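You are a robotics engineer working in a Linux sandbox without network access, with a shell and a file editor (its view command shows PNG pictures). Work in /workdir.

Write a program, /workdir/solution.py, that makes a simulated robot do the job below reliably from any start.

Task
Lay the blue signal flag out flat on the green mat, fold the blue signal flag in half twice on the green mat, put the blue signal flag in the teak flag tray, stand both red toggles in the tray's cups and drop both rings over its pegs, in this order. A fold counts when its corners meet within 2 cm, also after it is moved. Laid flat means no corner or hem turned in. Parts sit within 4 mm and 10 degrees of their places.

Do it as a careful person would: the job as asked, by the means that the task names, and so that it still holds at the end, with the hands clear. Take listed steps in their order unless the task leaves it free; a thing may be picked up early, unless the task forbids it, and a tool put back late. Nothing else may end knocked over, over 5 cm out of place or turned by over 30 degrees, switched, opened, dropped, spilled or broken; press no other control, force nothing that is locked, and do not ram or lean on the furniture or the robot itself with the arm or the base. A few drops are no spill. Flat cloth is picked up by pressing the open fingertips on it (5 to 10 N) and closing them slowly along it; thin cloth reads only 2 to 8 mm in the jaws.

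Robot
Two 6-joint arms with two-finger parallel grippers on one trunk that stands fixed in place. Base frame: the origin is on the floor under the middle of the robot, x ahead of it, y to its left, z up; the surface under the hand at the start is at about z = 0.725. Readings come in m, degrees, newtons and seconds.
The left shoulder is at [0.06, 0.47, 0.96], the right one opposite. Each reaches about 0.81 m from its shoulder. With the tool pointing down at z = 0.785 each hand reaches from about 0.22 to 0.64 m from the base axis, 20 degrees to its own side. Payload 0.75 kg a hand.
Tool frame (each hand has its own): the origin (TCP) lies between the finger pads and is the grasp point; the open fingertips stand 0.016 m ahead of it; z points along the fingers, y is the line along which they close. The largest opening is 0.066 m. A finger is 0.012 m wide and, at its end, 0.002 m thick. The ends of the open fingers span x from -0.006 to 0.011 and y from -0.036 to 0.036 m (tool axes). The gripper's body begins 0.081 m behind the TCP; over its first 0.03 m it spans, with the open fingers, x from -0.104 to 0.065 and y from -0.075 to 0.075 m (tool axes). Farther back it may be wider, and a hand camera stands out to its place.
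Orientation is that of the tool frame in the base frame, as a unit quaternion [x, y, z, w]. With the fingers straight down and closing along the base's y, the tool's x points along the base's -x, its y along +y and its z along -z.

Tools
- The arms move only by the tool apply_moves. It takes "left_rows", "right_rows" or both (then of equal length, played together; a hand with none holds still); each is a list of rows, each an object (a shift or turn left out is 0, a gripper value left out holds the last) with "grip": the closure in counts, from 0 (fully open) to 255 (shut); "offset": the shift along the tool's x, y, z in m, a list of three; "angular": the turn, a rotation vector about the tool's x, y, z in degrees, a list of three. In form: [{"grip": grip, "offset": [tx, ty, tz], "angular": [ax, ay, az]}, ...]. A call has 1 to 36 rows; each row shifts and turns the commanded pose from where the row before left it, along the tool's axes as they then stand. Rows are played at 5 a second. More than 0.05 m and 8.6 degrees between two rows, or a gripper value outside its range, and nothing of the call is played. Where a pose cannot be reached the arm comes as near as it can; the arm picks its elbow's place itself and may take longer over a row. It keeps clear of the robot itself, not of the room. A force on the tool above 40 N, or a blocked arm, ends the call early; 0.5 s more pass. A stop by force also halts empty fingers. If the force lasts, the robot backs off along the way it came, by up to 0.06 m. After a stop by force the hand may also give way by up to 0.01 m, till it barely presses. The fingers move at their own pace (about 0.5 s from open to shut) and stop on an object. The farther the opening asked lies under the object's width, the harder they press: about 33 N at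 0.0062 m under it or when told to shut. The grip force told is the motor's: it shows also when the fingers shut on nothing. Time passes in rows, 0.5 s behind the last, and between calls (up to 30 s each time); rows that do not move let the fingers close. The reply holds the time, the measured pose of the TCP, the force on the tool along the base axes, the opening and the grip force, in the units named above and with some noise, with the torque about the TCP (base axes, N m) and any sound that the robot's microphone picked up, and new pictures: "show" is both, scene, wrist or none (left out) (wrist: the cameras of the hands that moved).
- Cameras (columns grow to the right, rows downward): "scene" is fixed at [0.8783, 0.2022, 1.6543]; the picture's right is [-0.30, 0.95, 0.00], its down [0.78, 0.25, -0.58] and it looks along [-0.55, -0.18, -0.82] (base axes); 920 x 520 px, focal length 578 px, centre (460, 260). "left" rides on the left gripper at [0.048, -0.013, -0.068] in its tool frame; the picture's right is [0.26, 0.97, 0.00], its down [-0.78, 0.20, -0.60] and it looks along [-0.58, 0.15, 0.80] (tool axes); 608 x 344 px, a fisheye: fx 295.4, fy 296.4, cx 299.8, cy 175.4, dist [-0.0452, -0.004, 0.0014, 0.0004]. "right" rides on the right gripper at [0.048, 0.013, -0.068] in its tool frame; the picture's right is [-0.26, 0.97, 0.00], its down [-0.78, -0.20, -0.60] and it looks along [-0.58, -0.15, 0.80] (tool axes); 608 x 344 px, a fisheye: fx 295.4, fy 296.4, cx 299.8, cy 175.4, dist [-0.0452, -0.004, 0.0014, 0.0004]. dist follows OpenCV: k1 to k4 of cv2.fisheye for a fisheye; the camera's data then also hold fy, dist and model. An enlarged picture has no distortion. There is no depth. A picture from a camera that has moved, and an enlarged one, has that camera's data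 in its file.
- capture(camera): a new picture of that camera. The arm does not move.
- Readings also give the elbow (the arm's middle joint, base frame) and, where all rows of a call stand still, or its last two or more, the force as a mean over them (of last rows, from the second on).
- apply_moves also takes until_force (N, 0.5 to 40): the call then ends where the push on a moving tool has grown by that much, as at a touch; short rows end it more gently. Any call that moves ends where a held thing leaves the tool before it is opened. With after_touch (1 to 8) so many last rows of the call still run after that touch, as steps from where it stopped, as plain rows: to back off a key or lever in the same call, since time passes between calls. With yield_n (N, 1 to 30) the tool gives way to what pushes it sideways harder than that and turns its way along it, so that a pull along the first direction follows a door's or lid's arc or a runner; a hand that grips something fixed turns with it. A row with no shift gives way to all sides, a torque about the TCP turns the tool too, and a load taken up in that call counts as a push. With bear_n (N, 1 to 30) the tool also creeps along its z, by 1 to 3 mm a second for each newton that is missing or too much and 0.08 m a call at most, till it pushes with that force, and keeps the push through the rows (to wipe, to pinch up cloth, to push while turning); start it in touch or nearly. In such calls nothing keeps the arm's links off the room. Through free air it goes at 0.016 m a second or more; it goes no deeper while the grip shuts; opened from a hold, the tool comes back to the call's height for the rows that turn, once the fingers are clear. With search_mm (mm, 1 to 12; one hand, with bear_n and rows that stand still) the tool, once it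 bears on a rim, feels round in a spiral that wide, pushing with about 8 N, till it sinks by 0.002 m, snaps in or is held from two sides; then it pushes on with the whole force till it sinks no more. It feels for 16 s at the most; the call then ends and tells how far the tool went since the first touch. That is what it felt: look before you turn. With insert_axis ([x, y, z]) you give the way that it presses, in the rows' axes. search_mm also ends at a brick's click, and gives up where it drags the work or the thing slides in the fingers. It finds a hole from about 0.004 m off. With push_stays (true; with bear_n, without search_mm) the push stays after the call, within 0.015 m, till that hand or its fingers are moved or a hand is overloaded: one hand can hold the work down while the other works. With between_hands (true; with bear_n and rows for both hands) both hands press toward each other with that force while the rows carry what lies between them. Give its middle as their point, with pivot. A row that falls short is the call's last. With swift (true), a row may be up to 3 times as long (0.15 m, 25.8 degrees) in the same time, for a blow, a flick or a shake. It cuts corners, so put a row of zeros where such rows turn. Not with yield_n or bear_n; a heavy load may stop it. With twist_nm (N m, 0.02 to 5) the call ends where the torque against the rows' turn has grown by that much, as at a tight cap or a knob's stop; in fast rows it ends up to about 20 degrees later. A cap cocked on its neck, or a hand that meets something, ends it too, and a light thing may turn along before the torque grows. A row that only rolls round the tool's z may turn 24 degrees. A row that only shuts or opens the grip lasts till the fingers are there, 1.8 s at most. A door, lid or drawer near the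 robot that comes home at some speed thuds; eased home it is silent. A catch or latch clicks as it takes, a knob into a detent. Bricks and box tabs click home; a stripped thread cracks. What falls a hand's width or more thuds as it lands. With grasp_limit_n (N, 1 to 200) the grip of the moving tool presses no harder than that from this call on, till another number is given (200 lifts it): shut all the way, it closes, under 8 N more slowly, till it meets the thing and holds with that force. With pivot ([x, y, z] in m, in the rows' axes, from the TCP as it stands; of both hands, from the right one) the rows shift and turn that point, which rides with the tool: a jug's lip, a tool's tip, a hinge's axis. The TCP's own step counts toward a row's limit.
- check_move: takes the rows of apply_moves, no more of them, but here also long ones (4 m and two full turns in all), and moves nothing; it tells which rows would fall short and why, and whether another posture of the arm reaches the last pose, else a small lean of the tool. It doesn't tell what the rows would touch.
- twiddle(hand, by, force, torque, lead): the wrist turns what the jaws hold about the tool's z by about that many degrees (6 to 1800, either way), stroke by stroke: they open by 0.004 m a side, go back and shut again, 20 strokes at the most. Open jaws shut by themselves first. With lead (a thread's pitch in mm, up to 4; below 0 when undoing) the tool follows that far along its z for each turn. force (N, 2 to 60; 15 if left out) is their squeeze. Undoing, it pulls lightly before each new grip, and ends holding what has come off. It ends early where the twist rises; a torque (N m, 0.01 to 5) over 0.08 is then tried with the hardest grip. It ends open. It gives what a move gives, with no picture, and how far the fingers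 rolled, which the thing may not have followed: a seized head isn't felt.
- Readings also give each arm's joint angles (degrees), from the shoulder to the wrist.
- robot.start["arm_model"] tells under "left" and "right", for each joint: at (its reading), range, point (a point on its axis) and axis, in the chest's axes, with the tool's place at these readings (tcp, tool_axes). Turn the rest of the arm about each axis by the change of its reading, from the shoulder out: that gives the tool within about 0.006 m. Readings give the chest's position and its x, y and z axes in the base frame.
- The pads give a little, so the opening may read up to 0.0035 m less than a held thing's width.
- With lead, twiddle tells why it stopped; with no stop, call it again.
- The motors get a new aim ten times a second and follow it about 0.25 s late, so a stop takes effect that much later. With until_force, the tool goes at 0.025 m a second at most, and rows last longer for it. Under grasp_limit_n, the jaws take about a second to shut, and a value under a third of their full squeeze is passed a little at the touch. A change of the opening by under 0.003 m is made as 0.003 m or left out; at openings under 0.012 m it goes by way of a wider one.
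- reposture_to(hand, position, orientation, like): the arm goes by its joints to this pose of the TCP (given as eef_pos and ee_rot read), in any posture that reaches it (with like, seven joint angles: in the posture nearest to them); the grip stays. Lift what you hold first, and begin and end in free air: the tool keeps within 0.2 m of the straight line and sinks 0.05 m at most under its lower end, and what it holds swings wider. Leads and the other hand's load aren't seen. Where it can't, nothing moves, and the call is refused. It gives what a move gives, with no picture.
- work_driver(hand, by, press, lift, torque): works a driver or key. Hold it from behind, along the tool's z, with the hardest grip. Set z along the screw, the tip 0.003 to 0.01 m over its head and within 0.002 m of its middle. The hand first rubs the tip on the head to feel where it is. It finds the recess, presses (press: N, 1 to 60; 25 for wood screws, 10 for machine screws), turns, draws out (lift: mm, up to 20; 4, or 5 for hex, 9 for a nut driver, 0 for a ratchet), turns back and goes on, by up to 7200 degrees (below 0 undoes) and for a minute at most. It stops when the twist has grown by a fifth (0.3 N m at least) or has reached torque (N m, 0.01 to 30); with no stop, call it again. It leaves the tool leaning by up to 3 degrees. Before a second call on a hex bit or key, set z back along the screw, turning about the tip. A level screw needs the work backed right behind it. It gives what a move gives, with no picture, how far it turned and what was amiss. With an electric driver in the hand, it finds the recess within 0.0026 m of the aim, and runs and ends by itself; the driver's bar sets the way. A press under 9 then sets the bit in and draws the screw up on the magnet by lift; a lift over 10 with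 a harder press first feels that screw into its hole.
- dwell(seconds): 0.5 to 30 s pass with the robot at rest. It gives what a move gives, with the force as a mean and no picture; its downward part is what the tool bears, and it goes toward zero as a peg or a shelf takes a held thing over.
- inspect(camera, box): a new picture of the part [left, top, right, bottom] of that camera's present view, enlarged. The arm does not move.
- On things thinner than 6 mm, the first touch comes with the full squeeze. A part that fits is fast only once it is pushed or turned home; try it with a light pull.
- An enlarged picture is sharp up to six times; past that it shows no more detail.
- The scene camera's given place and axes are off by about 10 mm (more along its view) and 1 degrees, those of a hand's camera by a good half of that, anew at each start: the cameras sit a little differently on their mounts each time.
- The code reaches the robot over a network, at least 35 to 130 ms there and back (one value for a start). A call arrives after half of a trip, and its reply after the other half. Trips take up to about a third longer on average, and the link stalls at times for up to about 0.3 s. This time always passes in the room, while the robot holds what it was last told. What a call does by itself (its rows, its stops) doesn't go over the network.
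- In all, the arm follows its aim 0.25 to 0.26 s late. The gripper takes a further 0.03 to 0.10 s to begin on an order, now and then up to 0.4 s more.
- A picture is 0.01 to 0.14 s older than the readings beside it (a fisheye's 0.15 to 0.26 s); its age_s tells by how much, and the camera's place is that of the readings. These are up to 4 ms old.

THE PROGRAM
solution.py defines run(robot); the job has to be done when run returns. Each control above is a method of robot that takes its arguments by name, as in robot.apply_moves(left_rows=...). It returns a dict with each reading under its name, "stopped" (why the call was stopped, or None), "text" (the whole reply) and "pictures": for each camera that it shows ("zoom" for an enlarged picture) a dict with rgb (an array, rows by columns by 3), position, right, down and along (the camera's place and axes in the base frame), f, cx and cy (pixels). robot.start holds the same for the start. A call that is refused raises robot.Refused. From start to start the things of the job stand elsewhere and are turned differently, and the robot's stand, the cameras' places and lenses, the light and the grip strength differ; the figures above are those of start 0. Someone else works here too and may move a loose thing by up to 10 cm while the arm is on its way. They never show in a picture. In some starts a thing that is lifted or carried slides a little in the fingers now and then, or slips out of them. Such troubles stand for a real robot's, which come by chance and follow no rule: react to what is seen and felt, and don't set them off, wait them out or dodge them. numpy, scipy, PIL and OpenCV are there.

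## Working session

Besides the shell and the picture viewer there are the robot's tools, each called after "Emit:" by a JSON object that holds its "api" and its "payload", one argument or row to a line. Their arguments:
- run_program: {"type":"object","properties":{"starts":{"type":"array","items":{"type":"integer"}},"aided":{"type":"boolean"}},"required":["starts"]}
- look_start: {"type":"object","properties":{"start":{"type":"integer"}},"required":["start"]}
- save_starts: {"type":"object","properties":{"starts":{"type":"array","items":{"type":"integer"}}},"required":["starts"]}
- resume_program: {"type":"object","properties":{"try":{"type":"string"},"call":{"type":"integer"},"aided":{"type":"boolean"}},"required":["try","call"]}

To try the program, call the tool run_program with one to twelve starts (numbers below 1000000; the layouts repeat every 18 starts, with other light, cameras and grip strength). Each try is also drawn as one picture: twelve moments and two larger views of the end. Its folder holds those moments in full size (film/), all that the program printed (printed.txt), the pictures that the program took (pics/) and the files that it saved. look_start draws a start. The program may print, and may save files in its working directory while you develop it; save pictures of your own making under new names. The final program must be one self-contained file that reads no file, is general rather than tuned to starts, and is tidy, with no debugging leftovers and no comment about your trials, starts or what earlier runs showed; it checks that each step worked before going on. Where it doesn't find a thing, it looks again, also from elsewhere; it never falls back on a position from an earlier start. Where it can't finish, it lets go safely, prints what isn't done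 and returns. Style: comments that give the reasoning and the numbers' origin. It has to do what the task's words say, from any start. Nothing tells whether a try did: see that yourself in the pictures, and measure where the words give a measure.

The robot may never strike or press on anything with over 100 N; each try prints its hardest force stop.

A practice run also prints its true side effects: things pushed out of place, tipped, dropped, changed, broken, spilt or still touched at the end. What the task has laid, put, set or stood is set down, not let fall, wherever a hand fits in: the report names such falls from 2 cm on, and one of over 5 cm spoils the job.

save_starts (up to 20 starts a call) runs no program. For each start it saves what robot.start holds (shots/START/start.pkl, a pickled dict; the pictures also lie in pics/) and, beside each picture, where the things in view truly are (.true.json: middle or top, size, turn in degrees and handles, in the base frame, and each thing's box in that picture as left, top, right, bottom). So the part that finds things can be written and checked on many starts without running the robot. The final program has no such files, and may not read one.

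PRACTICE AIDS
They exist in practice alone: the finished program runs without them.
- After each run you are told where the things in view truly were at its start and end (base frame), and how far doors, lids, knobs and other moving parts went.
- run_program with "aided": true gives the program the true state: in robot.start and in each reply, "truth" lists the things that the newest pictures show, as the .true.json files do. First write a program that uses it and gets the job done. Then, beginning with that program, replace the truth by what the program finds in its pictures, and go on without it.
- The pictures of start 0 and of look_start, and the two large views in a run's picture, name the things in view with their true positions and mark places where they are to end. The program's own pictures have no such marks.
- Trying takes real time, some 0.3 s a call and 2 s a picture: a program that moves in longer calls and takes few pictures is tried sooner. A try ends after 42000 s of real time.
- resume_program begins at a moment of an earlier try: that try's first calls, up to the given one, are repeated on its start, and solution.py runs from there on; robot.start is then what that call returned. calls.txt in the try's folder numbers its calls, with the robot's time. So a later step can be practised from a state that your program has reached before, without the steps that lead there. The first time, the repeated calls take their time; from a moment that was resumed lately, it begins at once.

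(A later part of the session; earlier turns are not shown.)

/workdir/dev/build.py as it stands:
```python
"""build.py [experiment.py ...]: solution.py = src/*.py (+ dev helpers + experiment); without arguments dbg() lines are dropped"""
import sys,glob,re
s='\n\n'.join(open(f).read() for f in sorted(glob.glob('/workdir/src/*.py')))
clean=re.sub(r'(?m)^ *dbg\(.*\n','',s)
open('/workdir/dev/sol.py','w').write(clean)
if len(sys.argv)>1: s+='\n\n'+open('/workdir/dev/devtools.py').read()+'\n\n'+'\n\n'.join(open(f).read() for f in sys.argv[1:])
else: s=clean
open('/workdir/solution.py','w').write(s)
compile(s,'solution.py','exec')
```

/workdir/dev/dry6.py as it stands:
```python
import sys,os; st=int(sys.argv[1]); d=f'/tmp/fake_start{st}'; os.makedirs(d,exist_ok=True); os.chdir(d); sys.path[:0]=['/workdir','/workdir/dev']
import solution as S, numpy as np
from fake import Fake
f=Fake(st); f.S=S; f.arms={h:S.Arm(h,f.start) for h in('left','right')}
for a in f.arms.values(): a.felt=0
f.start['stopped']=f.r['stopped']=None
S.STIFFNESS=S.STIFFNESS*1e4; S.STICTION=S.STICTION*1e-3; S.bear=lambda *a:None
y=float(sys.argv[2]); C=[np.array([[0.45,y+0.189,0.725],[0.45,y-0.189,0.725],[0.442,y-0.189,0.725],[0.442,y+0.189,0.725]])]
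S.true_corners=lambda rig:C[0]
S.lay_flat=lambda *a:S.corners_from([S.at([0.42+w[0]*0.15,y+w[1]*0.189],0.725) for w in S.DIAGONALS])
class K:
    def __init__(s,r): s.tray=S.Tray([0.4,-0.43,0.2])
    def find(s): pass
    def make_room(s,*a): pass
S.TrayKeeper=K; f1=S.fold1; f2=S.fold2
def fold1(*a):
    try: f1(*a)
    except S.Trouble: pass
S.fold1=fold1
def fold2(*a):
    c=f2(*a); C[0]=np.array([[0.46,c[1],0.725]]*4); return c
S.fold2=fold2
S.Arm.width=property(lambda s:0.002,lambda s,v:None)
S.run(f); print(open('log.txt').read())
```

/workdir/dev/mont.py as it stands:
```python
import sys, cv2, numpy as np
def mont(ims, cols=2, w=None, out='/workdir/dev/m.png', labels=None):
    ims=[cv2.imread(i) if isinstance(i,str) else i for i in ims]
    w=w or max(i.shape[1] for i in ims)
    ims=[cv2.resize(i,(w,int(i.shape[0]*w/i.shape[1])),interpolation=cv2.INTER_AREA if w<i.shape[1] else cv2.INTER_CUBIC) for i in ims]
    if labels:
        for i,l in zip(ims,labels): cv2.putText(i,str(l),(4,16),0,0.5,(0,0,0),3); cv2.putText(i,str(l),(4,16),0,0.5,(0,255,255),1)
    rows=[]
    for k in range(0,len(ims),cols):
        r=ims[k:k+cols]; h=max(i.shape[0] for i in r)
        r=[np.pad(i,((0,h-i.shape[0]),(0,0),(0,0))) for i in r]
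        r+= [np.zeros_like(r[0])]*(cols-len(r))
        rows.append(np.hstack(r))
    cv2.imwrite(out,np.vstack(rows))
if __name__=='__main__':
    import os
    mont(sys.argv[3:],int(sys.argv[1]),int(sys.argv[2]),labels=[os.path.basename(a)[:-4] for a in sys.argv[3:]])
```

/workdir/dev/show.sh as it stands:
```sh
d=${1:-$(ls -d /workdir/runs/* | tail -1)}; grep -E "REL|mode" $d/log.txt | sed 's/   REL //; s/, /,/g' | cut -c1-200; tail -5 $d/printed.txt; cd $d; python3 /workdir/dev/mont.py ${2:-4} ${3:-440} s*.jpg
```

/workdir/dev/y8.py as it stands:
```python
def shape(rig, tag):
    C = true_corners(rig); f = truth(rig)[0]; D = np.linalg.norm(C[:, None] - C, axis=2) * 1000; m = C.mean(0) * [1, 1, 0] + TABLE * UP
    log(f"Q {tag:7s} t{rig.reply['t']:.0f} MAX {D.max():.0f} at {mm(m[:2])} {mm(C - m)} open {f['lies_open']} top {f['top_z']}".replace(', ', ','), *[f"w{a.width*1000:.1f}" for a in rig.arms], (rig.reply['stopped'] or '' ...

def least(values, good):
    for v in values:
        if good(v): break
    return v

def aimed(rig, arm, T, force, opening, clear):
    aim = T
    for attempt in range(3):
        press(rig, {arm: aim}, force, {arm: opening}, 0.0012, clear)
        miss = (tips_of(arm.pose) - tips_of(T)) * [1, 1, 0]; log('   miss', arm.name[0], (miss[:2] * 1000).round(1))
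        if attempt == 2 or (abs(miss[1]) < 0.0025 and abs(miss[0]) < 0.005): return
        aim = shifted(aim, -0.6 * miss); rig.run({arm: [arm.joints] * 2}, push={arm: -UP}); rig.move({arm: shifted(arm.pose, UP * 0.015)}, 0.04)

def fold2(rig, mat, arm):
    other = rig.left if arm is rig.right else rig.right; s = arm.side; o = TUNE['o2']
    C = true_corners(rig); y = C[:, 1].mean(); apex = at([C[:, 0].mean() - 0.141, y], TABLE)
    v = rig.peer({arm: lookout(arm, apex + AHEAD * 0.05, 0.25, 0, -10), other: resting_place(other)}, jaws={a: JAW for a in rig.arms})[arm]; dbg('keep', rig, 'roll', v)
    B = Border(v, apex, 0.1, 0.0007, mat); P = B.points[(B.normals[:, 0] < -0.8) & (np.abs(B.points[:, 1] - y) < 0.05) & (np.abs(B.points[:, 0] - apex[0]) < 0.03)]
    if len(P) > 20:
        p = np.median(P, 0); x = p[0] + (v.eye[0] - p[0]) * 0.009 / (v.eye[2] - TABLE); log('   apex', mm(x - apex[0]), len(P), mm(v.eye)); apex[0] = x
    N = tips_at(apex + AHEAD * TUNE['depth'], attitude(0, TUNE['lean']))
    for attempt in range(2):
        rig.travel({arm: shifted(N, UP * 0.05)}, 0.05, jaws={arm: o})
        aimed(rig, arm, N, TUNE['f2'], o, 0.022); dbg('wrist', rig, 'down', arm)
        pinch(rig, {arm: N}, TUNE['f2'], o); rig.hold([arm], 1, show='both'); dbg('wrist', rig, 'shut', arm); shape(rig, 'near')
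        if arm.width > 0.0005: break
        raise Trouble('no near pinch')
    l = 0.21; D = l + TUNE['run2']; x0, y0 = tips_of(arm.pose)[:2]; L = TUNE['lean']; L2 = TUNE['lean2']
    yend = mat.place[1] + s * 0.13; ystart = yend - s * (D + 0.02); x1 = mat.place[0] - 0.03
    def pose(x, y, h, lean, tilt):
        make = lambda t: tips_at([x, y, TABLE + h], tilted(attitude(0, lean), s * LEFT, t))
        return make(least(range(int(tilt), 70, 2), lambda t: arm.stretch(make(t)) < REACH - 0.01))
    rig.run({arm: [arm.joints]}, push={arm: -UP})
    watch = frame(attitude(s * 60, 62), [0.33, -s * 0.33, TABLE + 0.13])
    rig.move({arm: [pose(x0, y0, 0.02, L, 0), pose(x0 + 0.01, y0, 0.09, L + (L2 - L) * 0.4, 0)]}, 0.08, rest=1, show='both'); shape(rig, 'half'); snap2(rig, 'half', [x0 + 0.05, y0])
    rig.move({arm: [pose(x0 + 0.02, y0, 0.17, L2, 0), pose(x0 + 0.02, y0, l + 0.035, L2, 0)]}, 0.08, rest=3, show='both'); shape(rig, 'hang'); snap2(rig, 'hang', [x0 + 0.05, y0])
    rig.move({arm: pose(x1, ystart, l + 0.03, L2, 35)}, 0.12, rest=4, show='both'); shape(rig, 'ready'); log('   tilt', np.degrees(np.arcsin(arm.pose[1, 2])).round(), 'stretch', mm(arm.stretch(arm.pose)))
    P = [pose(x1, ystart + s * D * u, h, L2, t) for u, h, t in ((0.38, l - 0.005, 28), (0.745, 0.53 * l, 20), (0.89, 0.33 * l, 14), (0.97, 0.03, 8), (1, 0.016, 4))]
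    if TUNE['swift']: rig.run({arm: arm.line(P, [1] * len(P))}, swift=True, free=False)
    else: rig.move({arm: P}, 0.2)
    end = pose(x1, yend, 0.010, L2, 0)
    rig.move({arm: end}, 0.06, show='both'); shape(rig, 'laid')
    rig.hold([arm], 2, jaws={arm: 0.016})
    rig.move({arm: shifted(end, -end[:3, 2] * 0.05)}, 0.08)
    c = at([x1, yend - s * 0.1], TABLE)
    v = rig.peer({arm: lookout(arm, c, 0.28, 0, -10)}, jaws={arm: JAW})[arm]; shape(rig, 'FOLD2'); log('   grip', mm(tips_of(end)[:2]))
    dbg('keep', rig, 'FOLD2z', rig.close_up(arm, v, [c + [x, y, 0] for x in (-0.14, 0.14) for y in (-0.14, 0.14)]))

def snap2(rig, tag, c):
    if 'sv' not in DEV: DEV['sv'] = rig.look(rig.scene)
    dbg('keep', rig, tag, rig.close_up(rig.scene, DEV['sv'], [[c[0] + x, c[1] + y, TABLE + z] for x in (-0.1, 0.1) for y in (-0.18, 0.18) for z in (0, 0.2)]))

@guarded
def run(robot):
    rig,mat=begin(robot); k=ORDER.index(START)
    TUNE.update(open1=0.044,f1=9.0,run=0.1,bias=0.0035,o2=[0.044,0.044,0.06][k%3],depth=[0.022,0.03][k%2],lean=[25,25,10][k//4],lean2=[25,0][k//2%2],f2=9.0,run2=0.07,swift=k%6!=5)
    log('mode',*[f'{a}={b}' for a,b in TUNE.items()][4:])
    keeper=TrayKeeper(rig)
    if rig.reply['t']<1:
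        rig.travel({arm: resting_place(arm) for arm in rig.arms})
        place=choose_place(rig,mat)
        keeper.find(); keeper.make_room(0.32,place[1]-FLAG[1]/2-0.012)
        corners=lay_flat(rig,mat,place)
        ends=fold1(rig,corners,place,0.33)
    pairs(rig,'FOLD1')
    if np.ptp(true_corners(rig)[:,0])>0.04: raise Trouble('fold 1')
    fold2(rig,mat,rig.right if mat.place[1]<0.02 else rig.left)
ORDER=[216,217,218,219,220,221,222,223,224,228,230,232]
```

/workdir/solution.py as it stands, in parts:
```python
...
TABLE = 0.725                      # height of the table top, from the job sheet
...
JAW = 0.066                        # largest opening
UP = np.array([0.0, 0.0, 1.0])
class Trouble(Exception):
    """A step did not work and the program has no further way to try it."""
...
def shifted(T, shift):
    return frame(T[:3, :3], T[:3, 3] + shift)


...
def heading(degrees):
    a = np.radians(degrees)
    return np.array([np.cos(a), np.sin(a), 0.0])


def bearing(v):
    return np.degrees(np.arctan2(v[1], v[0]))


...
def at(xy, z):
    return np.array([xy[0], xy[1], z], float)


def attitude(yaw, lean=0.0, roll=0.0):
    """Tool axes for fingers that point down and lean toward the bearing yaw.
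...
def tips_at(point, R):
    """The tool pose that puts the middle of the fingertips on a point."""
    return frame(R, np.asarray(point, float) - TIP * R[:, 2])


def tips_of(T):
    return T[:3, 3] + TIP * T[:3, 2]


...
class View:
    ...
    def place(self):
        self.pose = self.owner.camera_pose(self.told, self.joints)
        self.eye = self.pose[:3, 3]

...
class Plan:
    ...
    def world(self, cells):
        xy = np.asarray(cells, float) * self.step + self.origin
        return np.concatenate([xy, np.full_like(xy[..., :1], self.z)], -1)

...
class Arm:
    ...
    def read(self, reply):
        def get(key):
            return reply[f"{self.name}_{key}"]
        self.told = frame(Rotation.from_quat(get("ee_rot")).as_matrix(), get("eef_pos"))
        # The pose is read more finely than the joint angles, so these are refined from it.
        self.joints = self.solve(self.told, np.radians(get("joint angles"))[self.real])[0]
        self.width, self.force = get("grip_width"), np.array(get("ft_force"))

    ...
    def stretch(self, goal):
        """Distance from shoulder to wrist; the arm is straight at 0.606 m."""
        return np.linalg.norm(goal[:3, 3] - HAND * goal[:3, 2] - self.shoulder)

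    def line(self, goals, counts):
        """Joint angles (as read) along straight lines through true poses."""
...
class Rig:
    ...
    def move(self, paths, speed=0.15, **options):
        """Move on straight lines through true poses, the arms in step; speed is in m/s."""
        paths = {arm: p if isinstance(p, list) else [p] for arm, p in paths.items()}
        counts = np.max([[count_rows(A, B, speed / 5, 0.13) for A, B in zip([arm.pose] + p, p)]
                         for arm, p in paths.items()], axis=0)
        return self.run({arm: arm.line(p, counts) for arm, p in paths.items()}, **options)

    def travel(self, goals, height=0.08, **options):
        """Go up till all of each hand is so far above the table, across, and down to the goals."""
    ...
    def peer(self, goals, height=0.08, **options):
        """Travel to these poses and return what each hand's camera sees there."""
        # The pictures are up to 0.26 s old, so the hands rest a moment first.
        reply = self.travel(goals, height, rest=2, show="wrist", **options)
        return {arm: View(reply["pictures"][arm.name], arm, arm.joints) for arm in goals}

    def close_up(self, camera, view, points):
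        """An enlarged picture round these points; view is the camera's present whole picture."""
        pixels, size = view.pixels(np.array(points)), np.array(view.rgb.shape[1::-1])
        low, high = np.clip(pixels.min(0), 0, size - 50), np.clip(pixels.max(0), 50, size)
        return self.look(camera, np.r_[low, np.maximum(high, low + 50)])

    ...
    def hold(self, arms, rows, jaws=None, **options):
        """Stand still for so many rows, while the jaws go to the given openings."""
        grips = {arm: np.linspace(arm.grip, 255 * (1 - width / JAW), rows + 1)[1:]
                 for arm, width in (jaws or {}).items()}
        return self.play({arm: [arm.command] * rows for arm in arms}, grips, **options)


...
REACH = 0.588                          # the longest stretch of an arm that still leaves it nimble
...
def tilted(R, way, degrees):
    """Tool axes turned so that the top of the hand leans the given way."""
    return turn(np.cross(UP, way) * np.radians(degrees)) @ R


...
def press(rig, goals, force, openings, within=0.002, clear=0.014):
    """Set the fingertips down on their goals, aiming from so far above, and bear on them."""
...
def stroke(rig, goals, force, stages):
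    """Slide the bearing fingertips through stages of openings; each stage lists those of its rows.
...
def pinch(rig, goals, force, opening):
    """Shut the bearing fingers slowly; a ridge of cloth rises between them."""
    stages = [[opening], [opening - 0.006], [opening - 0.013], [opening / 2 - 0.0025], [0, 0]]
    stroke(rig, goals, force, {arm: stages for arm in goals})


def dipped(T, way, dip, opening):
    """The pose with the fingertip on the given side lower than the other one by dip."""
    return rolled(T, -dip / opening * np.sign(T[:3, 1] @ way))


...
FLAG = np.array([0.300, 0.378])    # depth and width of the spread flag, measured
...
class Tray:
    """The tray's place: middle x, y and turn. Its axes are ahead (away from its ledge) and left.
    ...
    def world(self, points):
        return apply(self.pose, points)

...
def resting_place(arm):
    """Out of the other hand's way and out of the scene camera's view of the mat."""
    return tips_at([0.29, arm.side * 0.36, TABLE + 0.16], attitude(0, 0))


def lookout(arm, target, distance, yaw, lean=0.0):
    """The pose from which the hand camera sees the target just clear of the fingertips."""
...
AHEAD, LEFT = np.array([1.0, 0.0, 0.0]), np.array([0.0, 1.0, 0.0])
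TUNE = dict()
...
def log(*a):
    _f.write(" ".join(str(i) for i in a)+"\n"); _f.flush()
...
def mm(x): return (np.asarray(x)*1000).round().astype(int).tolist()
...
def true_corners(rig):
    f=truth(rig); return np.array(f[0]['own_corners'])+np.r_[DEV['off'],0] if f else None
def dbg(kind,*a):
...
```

View /workdir/dev/m.png

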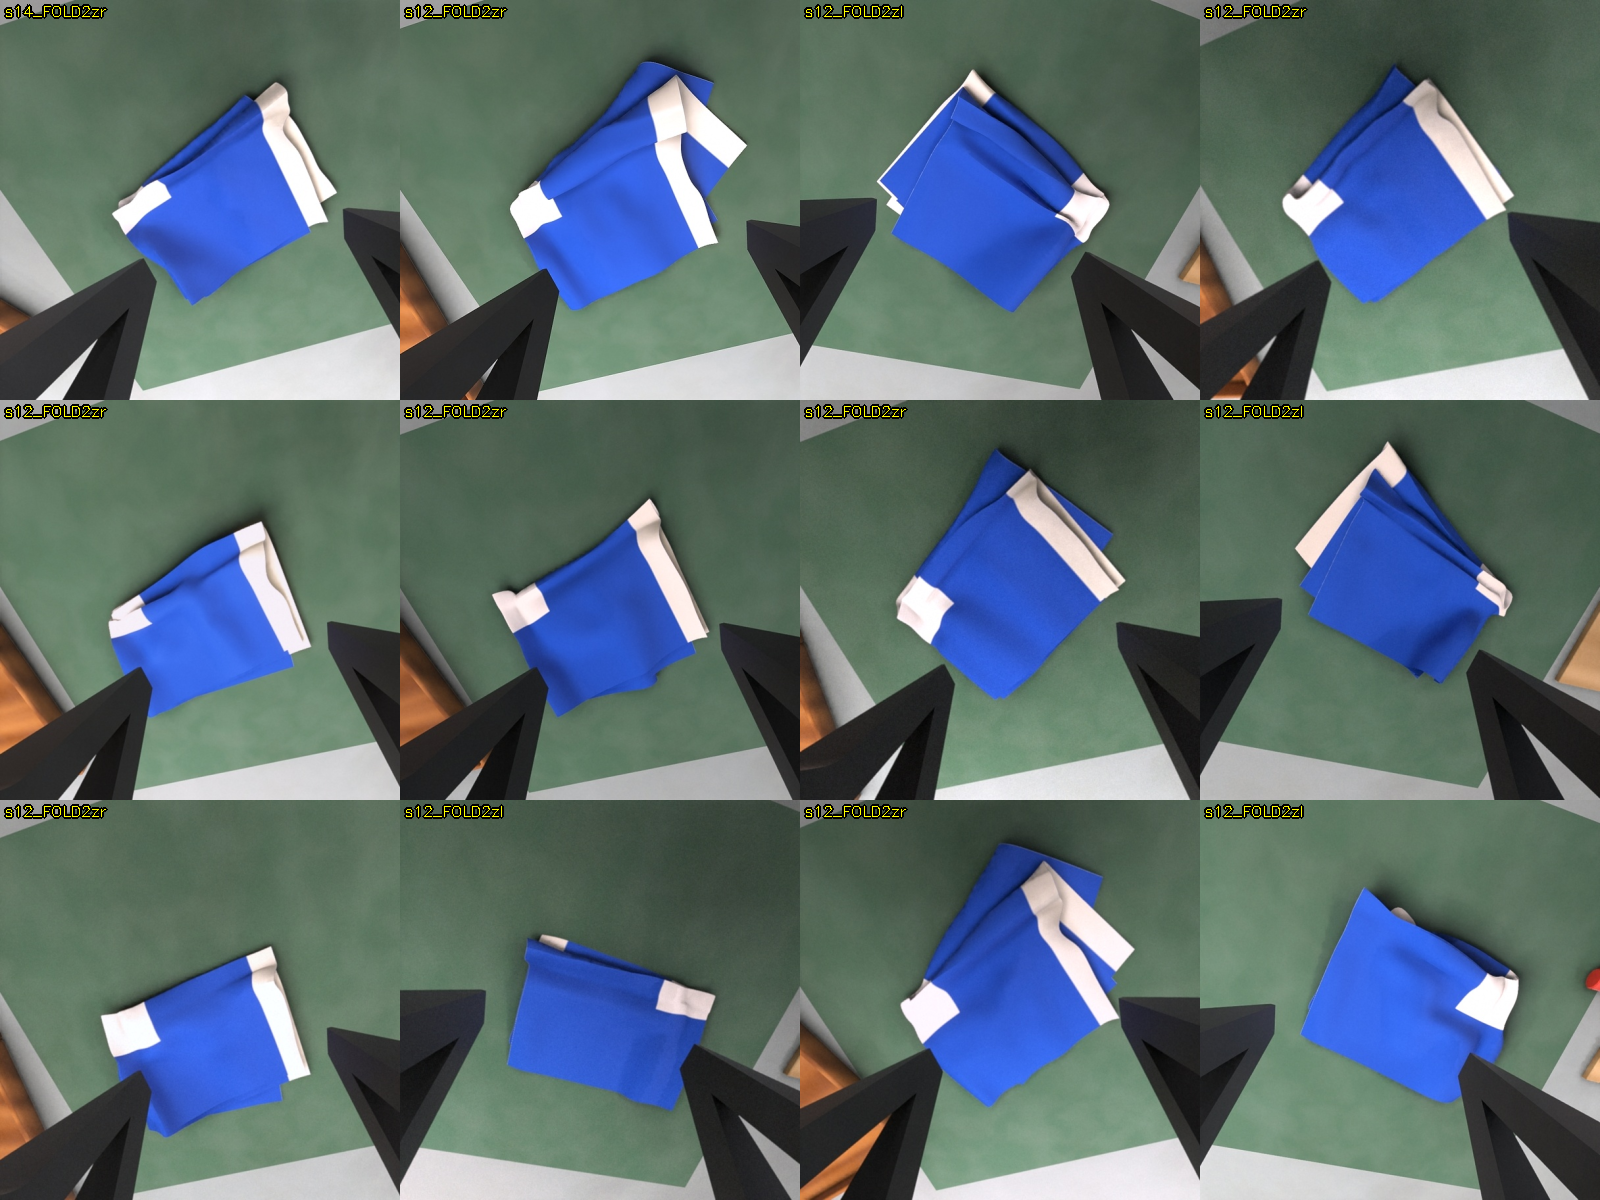

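```bash
cd /workdir && python3 dev/mont.py 4 400 $(for s in 228 223 220 219; do ls runs/035_start$s/*_roll* runs/035_start$s/*_shut* runs/035_start$s/*half* runs/035_start$s/*hang*; done); for s in 228 223 220 219 230; do grep -E "miss|^Q (near|half|ready|laid)" runs/035_start$s/log.txt | sed 's/ open.*top/ top/'; done
```

```text
   miss l [0.3 0.2]
Q near    t80 MAX 349 at [406,79] [[-4,171,2],[-4,-160,0],[11,-178,0],[-3,167,16]] top 0.75 w2.4 w66.0 
Q half    t83 MAX 249 at [432,91] [[-8,121,3],[-2,-111,0],[17,-127,0],[-8,117,15]] top 0.827 w2.2 w66.0 
Q ready   t89 MAX 34 at [451,-46] [[1,1,75],[-12,-9,97],[12,-9,83],[0,19,83]] top 0.988 w2.2 w66.0 
Q laid    t92 MAX 27 at [466,80] [[-1,-4,0],[-13,9,3],[11,-4,1],[2,-1,0]] top 0.771 w2.2 w66.0 
   miss l [ 1.9 -2.1]
Q near    t74 MAX 342 at [422,13] [[0,175,2],[-2,-168,0],[-4,-166,1],[4,160,15]] top 0.757 w1.8 w66.0 
Q half    t77 MAX 283 at [398,21] [[-16,143,3],[13,-138,0],[12,-137,1],[-11,133,13]] top 0.817 w1.8 w66.0 
Q ready   t83 MAX 53 at [395,-107] [[-27,-5,51],[1,-4,65],[15,-17,74],[10,25,74]] top 0.986 w1.8 w66.0 
Q laid    t86 MAX 57 at [399,12] [[-27,-20,2],[1,-10,13],[25,1,10],[3,28,0]] top 0.774 w1.8 w66.0 
   miss r [1.9 0.9]
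Q near    t77 MAX 353 at [424,-17] [[-9,178,3],[12,-174,0],[9,-174,0],[-11,171,10]] top 0.754 w66.0 w2.2 
Q half    t80 MAX 265 at [441,-16] [[-15,133,3],[16,-130,0],[15,-130,0],[-16,127,11]] top 0.823 w66.0 w2.0 
Q ready   t87 MAX 68 at [442,133] [[1,5,60],[3,0,61],[-4,-37,66],[1,31,73]] top 0.982 w66.0 w2.0 
Q laid    t90 MAX 33 at [463,-6] [[-2,7,5],[-9,4,4],[19,-13,1],[-8,1,11]] top 0.758 w66.0 w2.0 
   miss r [0.8 0. ]
Q near    t78 MAX 355 at [416,-11] [[-4,179,2],[7,-175,0],[2,-176,0],[-5,171,11]] top 0.748 w66.0 w1.5 
Q half    t81 MAX 281 at [407,-14] [[1,141,3],[3,-136,0],[-3,-140,0],[0,135,11]] top 0.826 w66.0 w1.5 
Q ready   t87 MAX 47 at [393,150] [[-4,-2,45],[-3,-5,47],[5,-19,47],[2,25,62]] top 0.981 w66.0 w1.5 
Q laid    t90 MAX 33 at [390,9] [[7,8,3],[-15,0,2],[-7,-6,0],[16,-2,13]] top 0.754 w66.0 w1.5 
   miss r [1.8 0.2]
Q near    t81 MAX 368 at [408,-64] [[6,185,3],[-1,-183,0],[-2,-180,1],[-2,178,15]] top 0.745 w65.9 w1.6 
Q half    t84 MAX 294 at [400,-63] [[-5,148,3],[7,-146,0],[11,-142,0],[-12,142,11]] top 0.824 w65.9 w1.6 
Q ready   t91 MAX 83 at [451,96] [[-16,-4,43],[-36,-17,42],[25,-10,58],[26,30,72]] top 0.984 w65.9 w1.6 
Q laid    t94 MAX 113 at [429,-28] [[-5,16,3],[-64,-4,3],[20,-4,0],[49,-8,11]] top 0.757 w65.9 w1.6 
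```

View /workdir/dev/m.png

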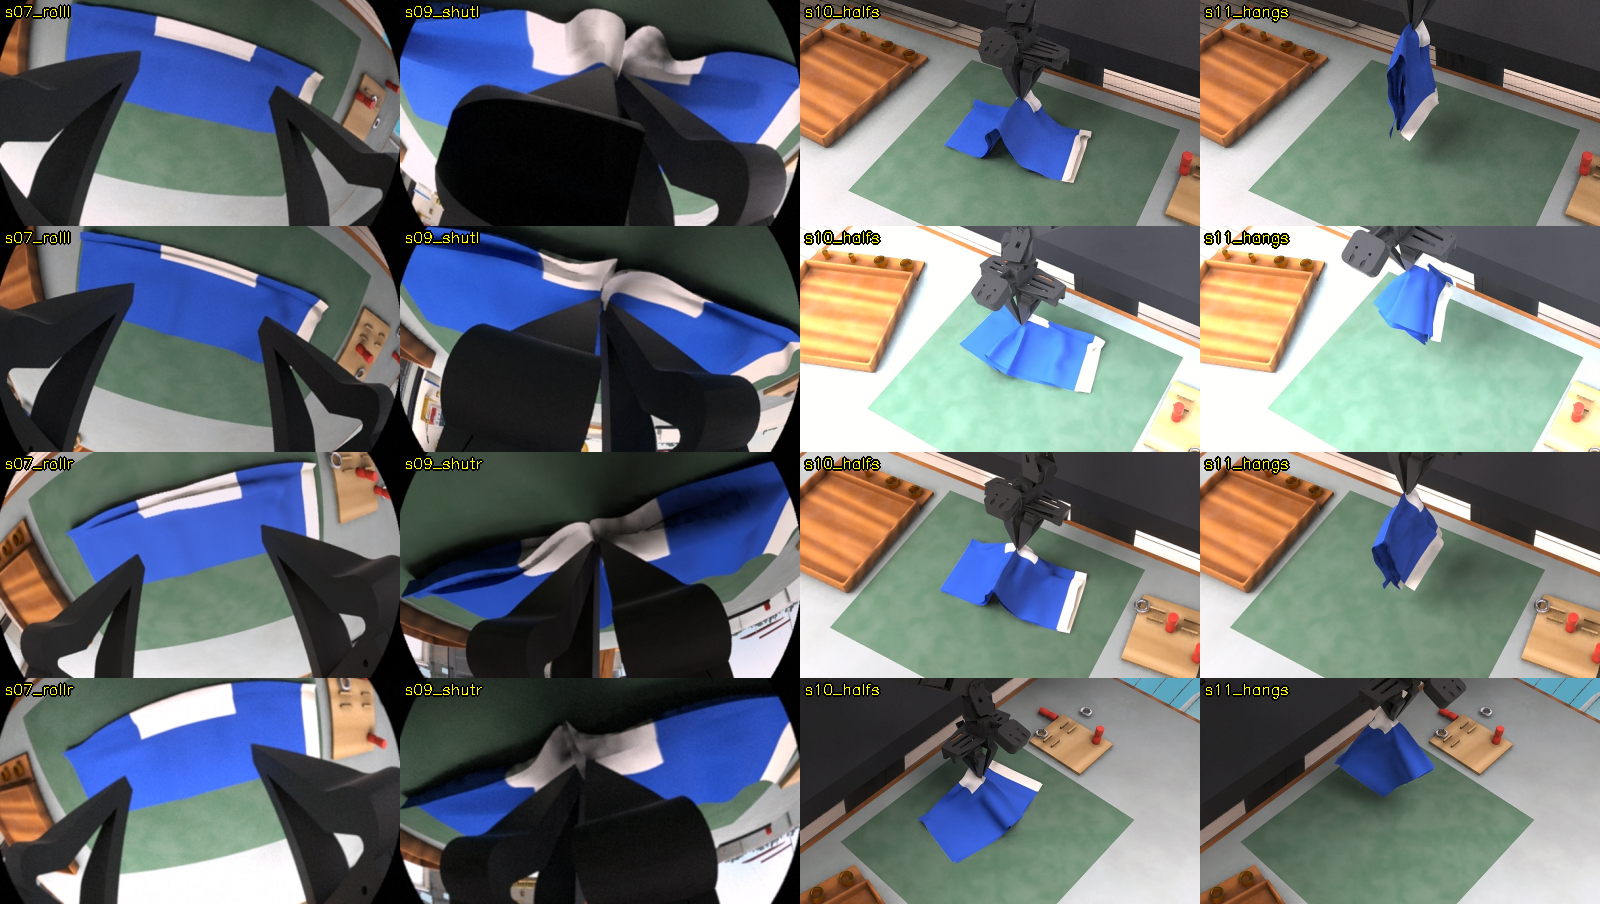

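```bash
cd /workdir && for d in runs/035_*; do echo ${d#runs/035_} $(grep -E "^PINCH" $d/log.txt | grep -oE "[lr] w[0-9.]+") $(grep -E "^Q half" $d/log.txt | grep -oE " w[0-3]\.[0-9]") ; done
python3 - <<'EOF'
s=open('/workdir/dev/y8.py').read()
a=s.index('def fold2'); b=s.index('def snap2')
new='''def fold2(rig, mat, arm):
    other = rig.left if arm is rig.right else rig.right; s = arm.side; o = TUNE['o2']
    C = true_corners(rig); y = C[:, 1].mean(); hem = at([C[:, 0].mean(), y], TABLE); yaw = bearing(C[0] + C[3] - C[1] - C[2]) - 90
    v = rig.peer({arm: lookout(arm, hem - AHEAD * 0.06, 0.3, 0, -10), other: resting_place(other)}, jaws={a: JAW for a in rig.arms})[arm]; dbg('keep', rig, 'roll', v)
    spot = hem - heading(yaw) * TUNE['back'] + LEFT * TUNE['ybias']
    L = least(range(0, 30, 2), lambda l: arm.stretch(tips_at(spot + UP * 0.05, attitude(yaw, l))) < REACH - 0.005)
    N = tips_at(spot, attitude(yaw, L))
    rig.travel({arm: shifted(N, UP * 0.05)}, 0.05, jaws={arm: o})
    aimed(rig, arm, N, TUNE['f2'], o, 0.022)
    pinch(rig, {arm: N}, TUNE['f2'], o); rig.hold([arm], 1, show='both'); dbg('wrist', rig, 'shut', arm); shape(rig, 'near')
    if arm.width < 0.0005: raise Trouble('no near pinch')
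    l = (FLAG[1] - o) / 2; D = l + TUNE['run2']; x0, y0 = tips_of(arm.pose)[:2]; turned = -s * TUNE['turn']
    yend = mat.place[1] - (0.085 if s > 0 else 0.13); ystart = yend + D + 0.025; x1 = mat.place[0] - 0.04
    def pose(x, y, h, yaw, tilt, lean=0):
        make = lambda t: tips_at([x, y, TABLE + h], tilted(attitude(yaw, lean), -LEFT, tilt - s * t))
        return make(least(range(0, 50, 2), lambda t: arm.stretch(make(t)) < REACH - 0.01))
    rig.run({arm: [arm.joints]}, push={arm: -UP})
    rig.move({arm: [pose(x0, y0, 0.02, yaw, 0, L), pose(x0, y0, 0.09, yaw, 0, L)]}, 0.08, rest=1, show='both'); shape(rig, 'half'); snap2(rig, 'half', [x0, y0])
    rig.move({arm: [pose(x0, y0, 0.15, yaw, 0, L / 2), pose(x0, y0, l + 0.045, yaw, 0)]}, 0.08, rest=3, show='both'); shape(rig, 'hang')
    if turned: rig.move({arm: [pose(x1, y0 + s * 0.06, l + 0.045, turned * u, 0) for u in (0.33, 0.67, 1)]}, 0.1)
    rig.move({arm: pose(x1, ystart, l + 0.035, turned, 30)}, 0.12, rest=4, show='both'); shape(rig, 'ready')
    P = [pose(x1, ystart - D * u, h, turned, t) for u, h, t in ((0.38, l - 0.005, 22), (0.745, 0.51 * l, 8), (0.89, 0.33 * l, 0), (0.97, 0.028, -6), (1, 0.016, -10))]
    rig.run({arm: arm.line(P, [1] * len(P))}, swift=True, free=False)
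    end = pose(x1, yend, 0.008, turned, -22)
    rig.move({arm: end}, 0.06, show='both'); shape(rig, 'laid')
    rig.hold([arm], 2, jaws={arm: 0.016})
    rig.move({arm: shifted(end, -end[:3, 2] * 0.05)}, 0.08)
    c = at([x1, yend + 0.08], TABLE); arm = rig.right
    v = rig.peer({arm: lookout(arm, c, 0.28, 0, -10), rig.left: resting_place(rig.left)}, jaws={arm: JAW})[arm]; shape(rig, 'FOLD2'); log('   grip', mm(tips_of(end)[:2]), 'lean', L)
    dbg('keep', rig, 'FOLD2z', rig.close_up(arm, v, [c + [x, y, 0] for x in (-0.12, 0.12) for y in (-0.13, 0.13)]))
    return at([x1, yend - 0.018], TABLE)

def stow(rig, keeper, apex):
    arm = rig.right; o = 0.056; tray = keeper.tray; spot = apex + LEFT * (o / 2 - 0.012)
    lean = least(range(0, 40, 2), lambda l: arm.stretch(tips_at(spot + UP * 0.05 + LEFT * o / 2, attitude(0, l))) < REACH - 0.005)
    T = dipped(tips_at(spot, attitude(0, lean)), -LEFT, 0.0007, o)
    rig.travel({arm: shifted(T, UP * 0.06)}, 0.06, jaws={arm: o})
    press(rig, {arm: T}, 6.0, {arm: o}, 0.002, 0.03); stroke(rig, {arm: T}, 6.0, {arm: [[o]]}); dbg('wrist', rig, '3down', arm)
    E = tips_at(tips_of(arm.pose) + LEFT * (o - 0.005) / 2, T[:3, :3])
    rig.move({arm: E}, 0.016, push={arm: -6.0 * UP}, jaws={arm: 0}, rest=2, show='wrist'); shape(rig, 'scooped'); dbg('wrist', rig, '3shut', arm)
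    rig.run({arm: [arm.joints]}, push={arm: -UP}); h = TUNE['carry']
    def hand(left, height, tilt):
        return tips_at(tray.world(Tray.INSIDE * [1, 0, 0] + [0, left, height]), tilted(attitude(tray.yaw, 0), -tray.pose[:3, 1], tilt))
    rig.move({arm: [shifted(E, UP * 0.03 - LEFT * 0.01), hand(0.16, h, 20), hand(0.06, max(0.055, h * 0.7), 20), hand(-0.07, 0.035, 5), hand(-0.07, 0.016, 0)]}, 0.1, show='wrist'); shape(rig, 'in')
    rig.hold([arm], 2, jaws={arm: 0.024})
    v = rig.peer({arm: lookout(arm, tray.world([-0.03, 0, 0]), 0.28, tray.yaw, -5)}, jaws={arm: JAW})[arm]; dbg('keep', rig, 'TRAY', v); shape(rig, 'TRAY')

'''
s=s[:a]+new+s[b:]
s=s.replace("o2=[0.044,0.044,0.06][k%3],depth=[0.022,0.03][k%2],lean=[25,25,10][k//4],lean2=[25,0][k//2%2],f2=9.0,run2=0.07,swift=k%6!=5","o2=[0.044,0.058][k%2],back=[0.085,0.07,0.055][k%3],f2=[9.0,12.0][k//6],run2=0.08,turn=[180,180,0][k//4],ybias=0,carry=[0.06,0.1][k//2%2]")
s=s.replace("    fold2(rig,mat,rig.right if mat.place[1]<0.02 else rig.left)","    apex=fold2(rig,mat,rig.right if mat.place[1]<0.02 else rig.left)\n    if np.ptp(true_corners(rig),axis=0).max()<0.06: stow(rig,keeper,apex)")
open('/workdir/dev/y9.py','w').write(s)
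EOF
python3 dev/build.py dev/ycommon.py dev/y9.py && python3 dev/lint.py solution.py; for s in "216 0" "217 -0.045" "218 0.02" "228 0.07" "230 -0.07"; do python3 dev/dry6.py $s 2>&1 | grep -E "UNREACH|Error|grip|unreach|Trace|TROUB" | head -5; done
```

```text
start216 l w1.8 r w2.1 w1.8
start217 l w1.7 r w2.5 w1.7
start218 l w2.0 r w2.0 w2.0
start219 l w1.9 r w1.9 w1.5
start220 l w2.0 r w2.0 w2.0
start221 l w1.9 r w2.7 w2.7
start222 l w1.9 r w2.7 w1.9
start223 l w1.8 r w1.8 w1.8
start224 l w1.8 r w1.8 w2.2
start228 l w1.8 r w2.0 w2.2
start230 l w2.7 r w2.3 w1.6
start232 l w1.9 r w1.9 w2.1
   grip [380, -124] lean 0
   grip [421, -174] lean 0
   grip [376, -28] lean 0
   grip [373, 23] lean 0
   grip [424, -223] lean 0
```

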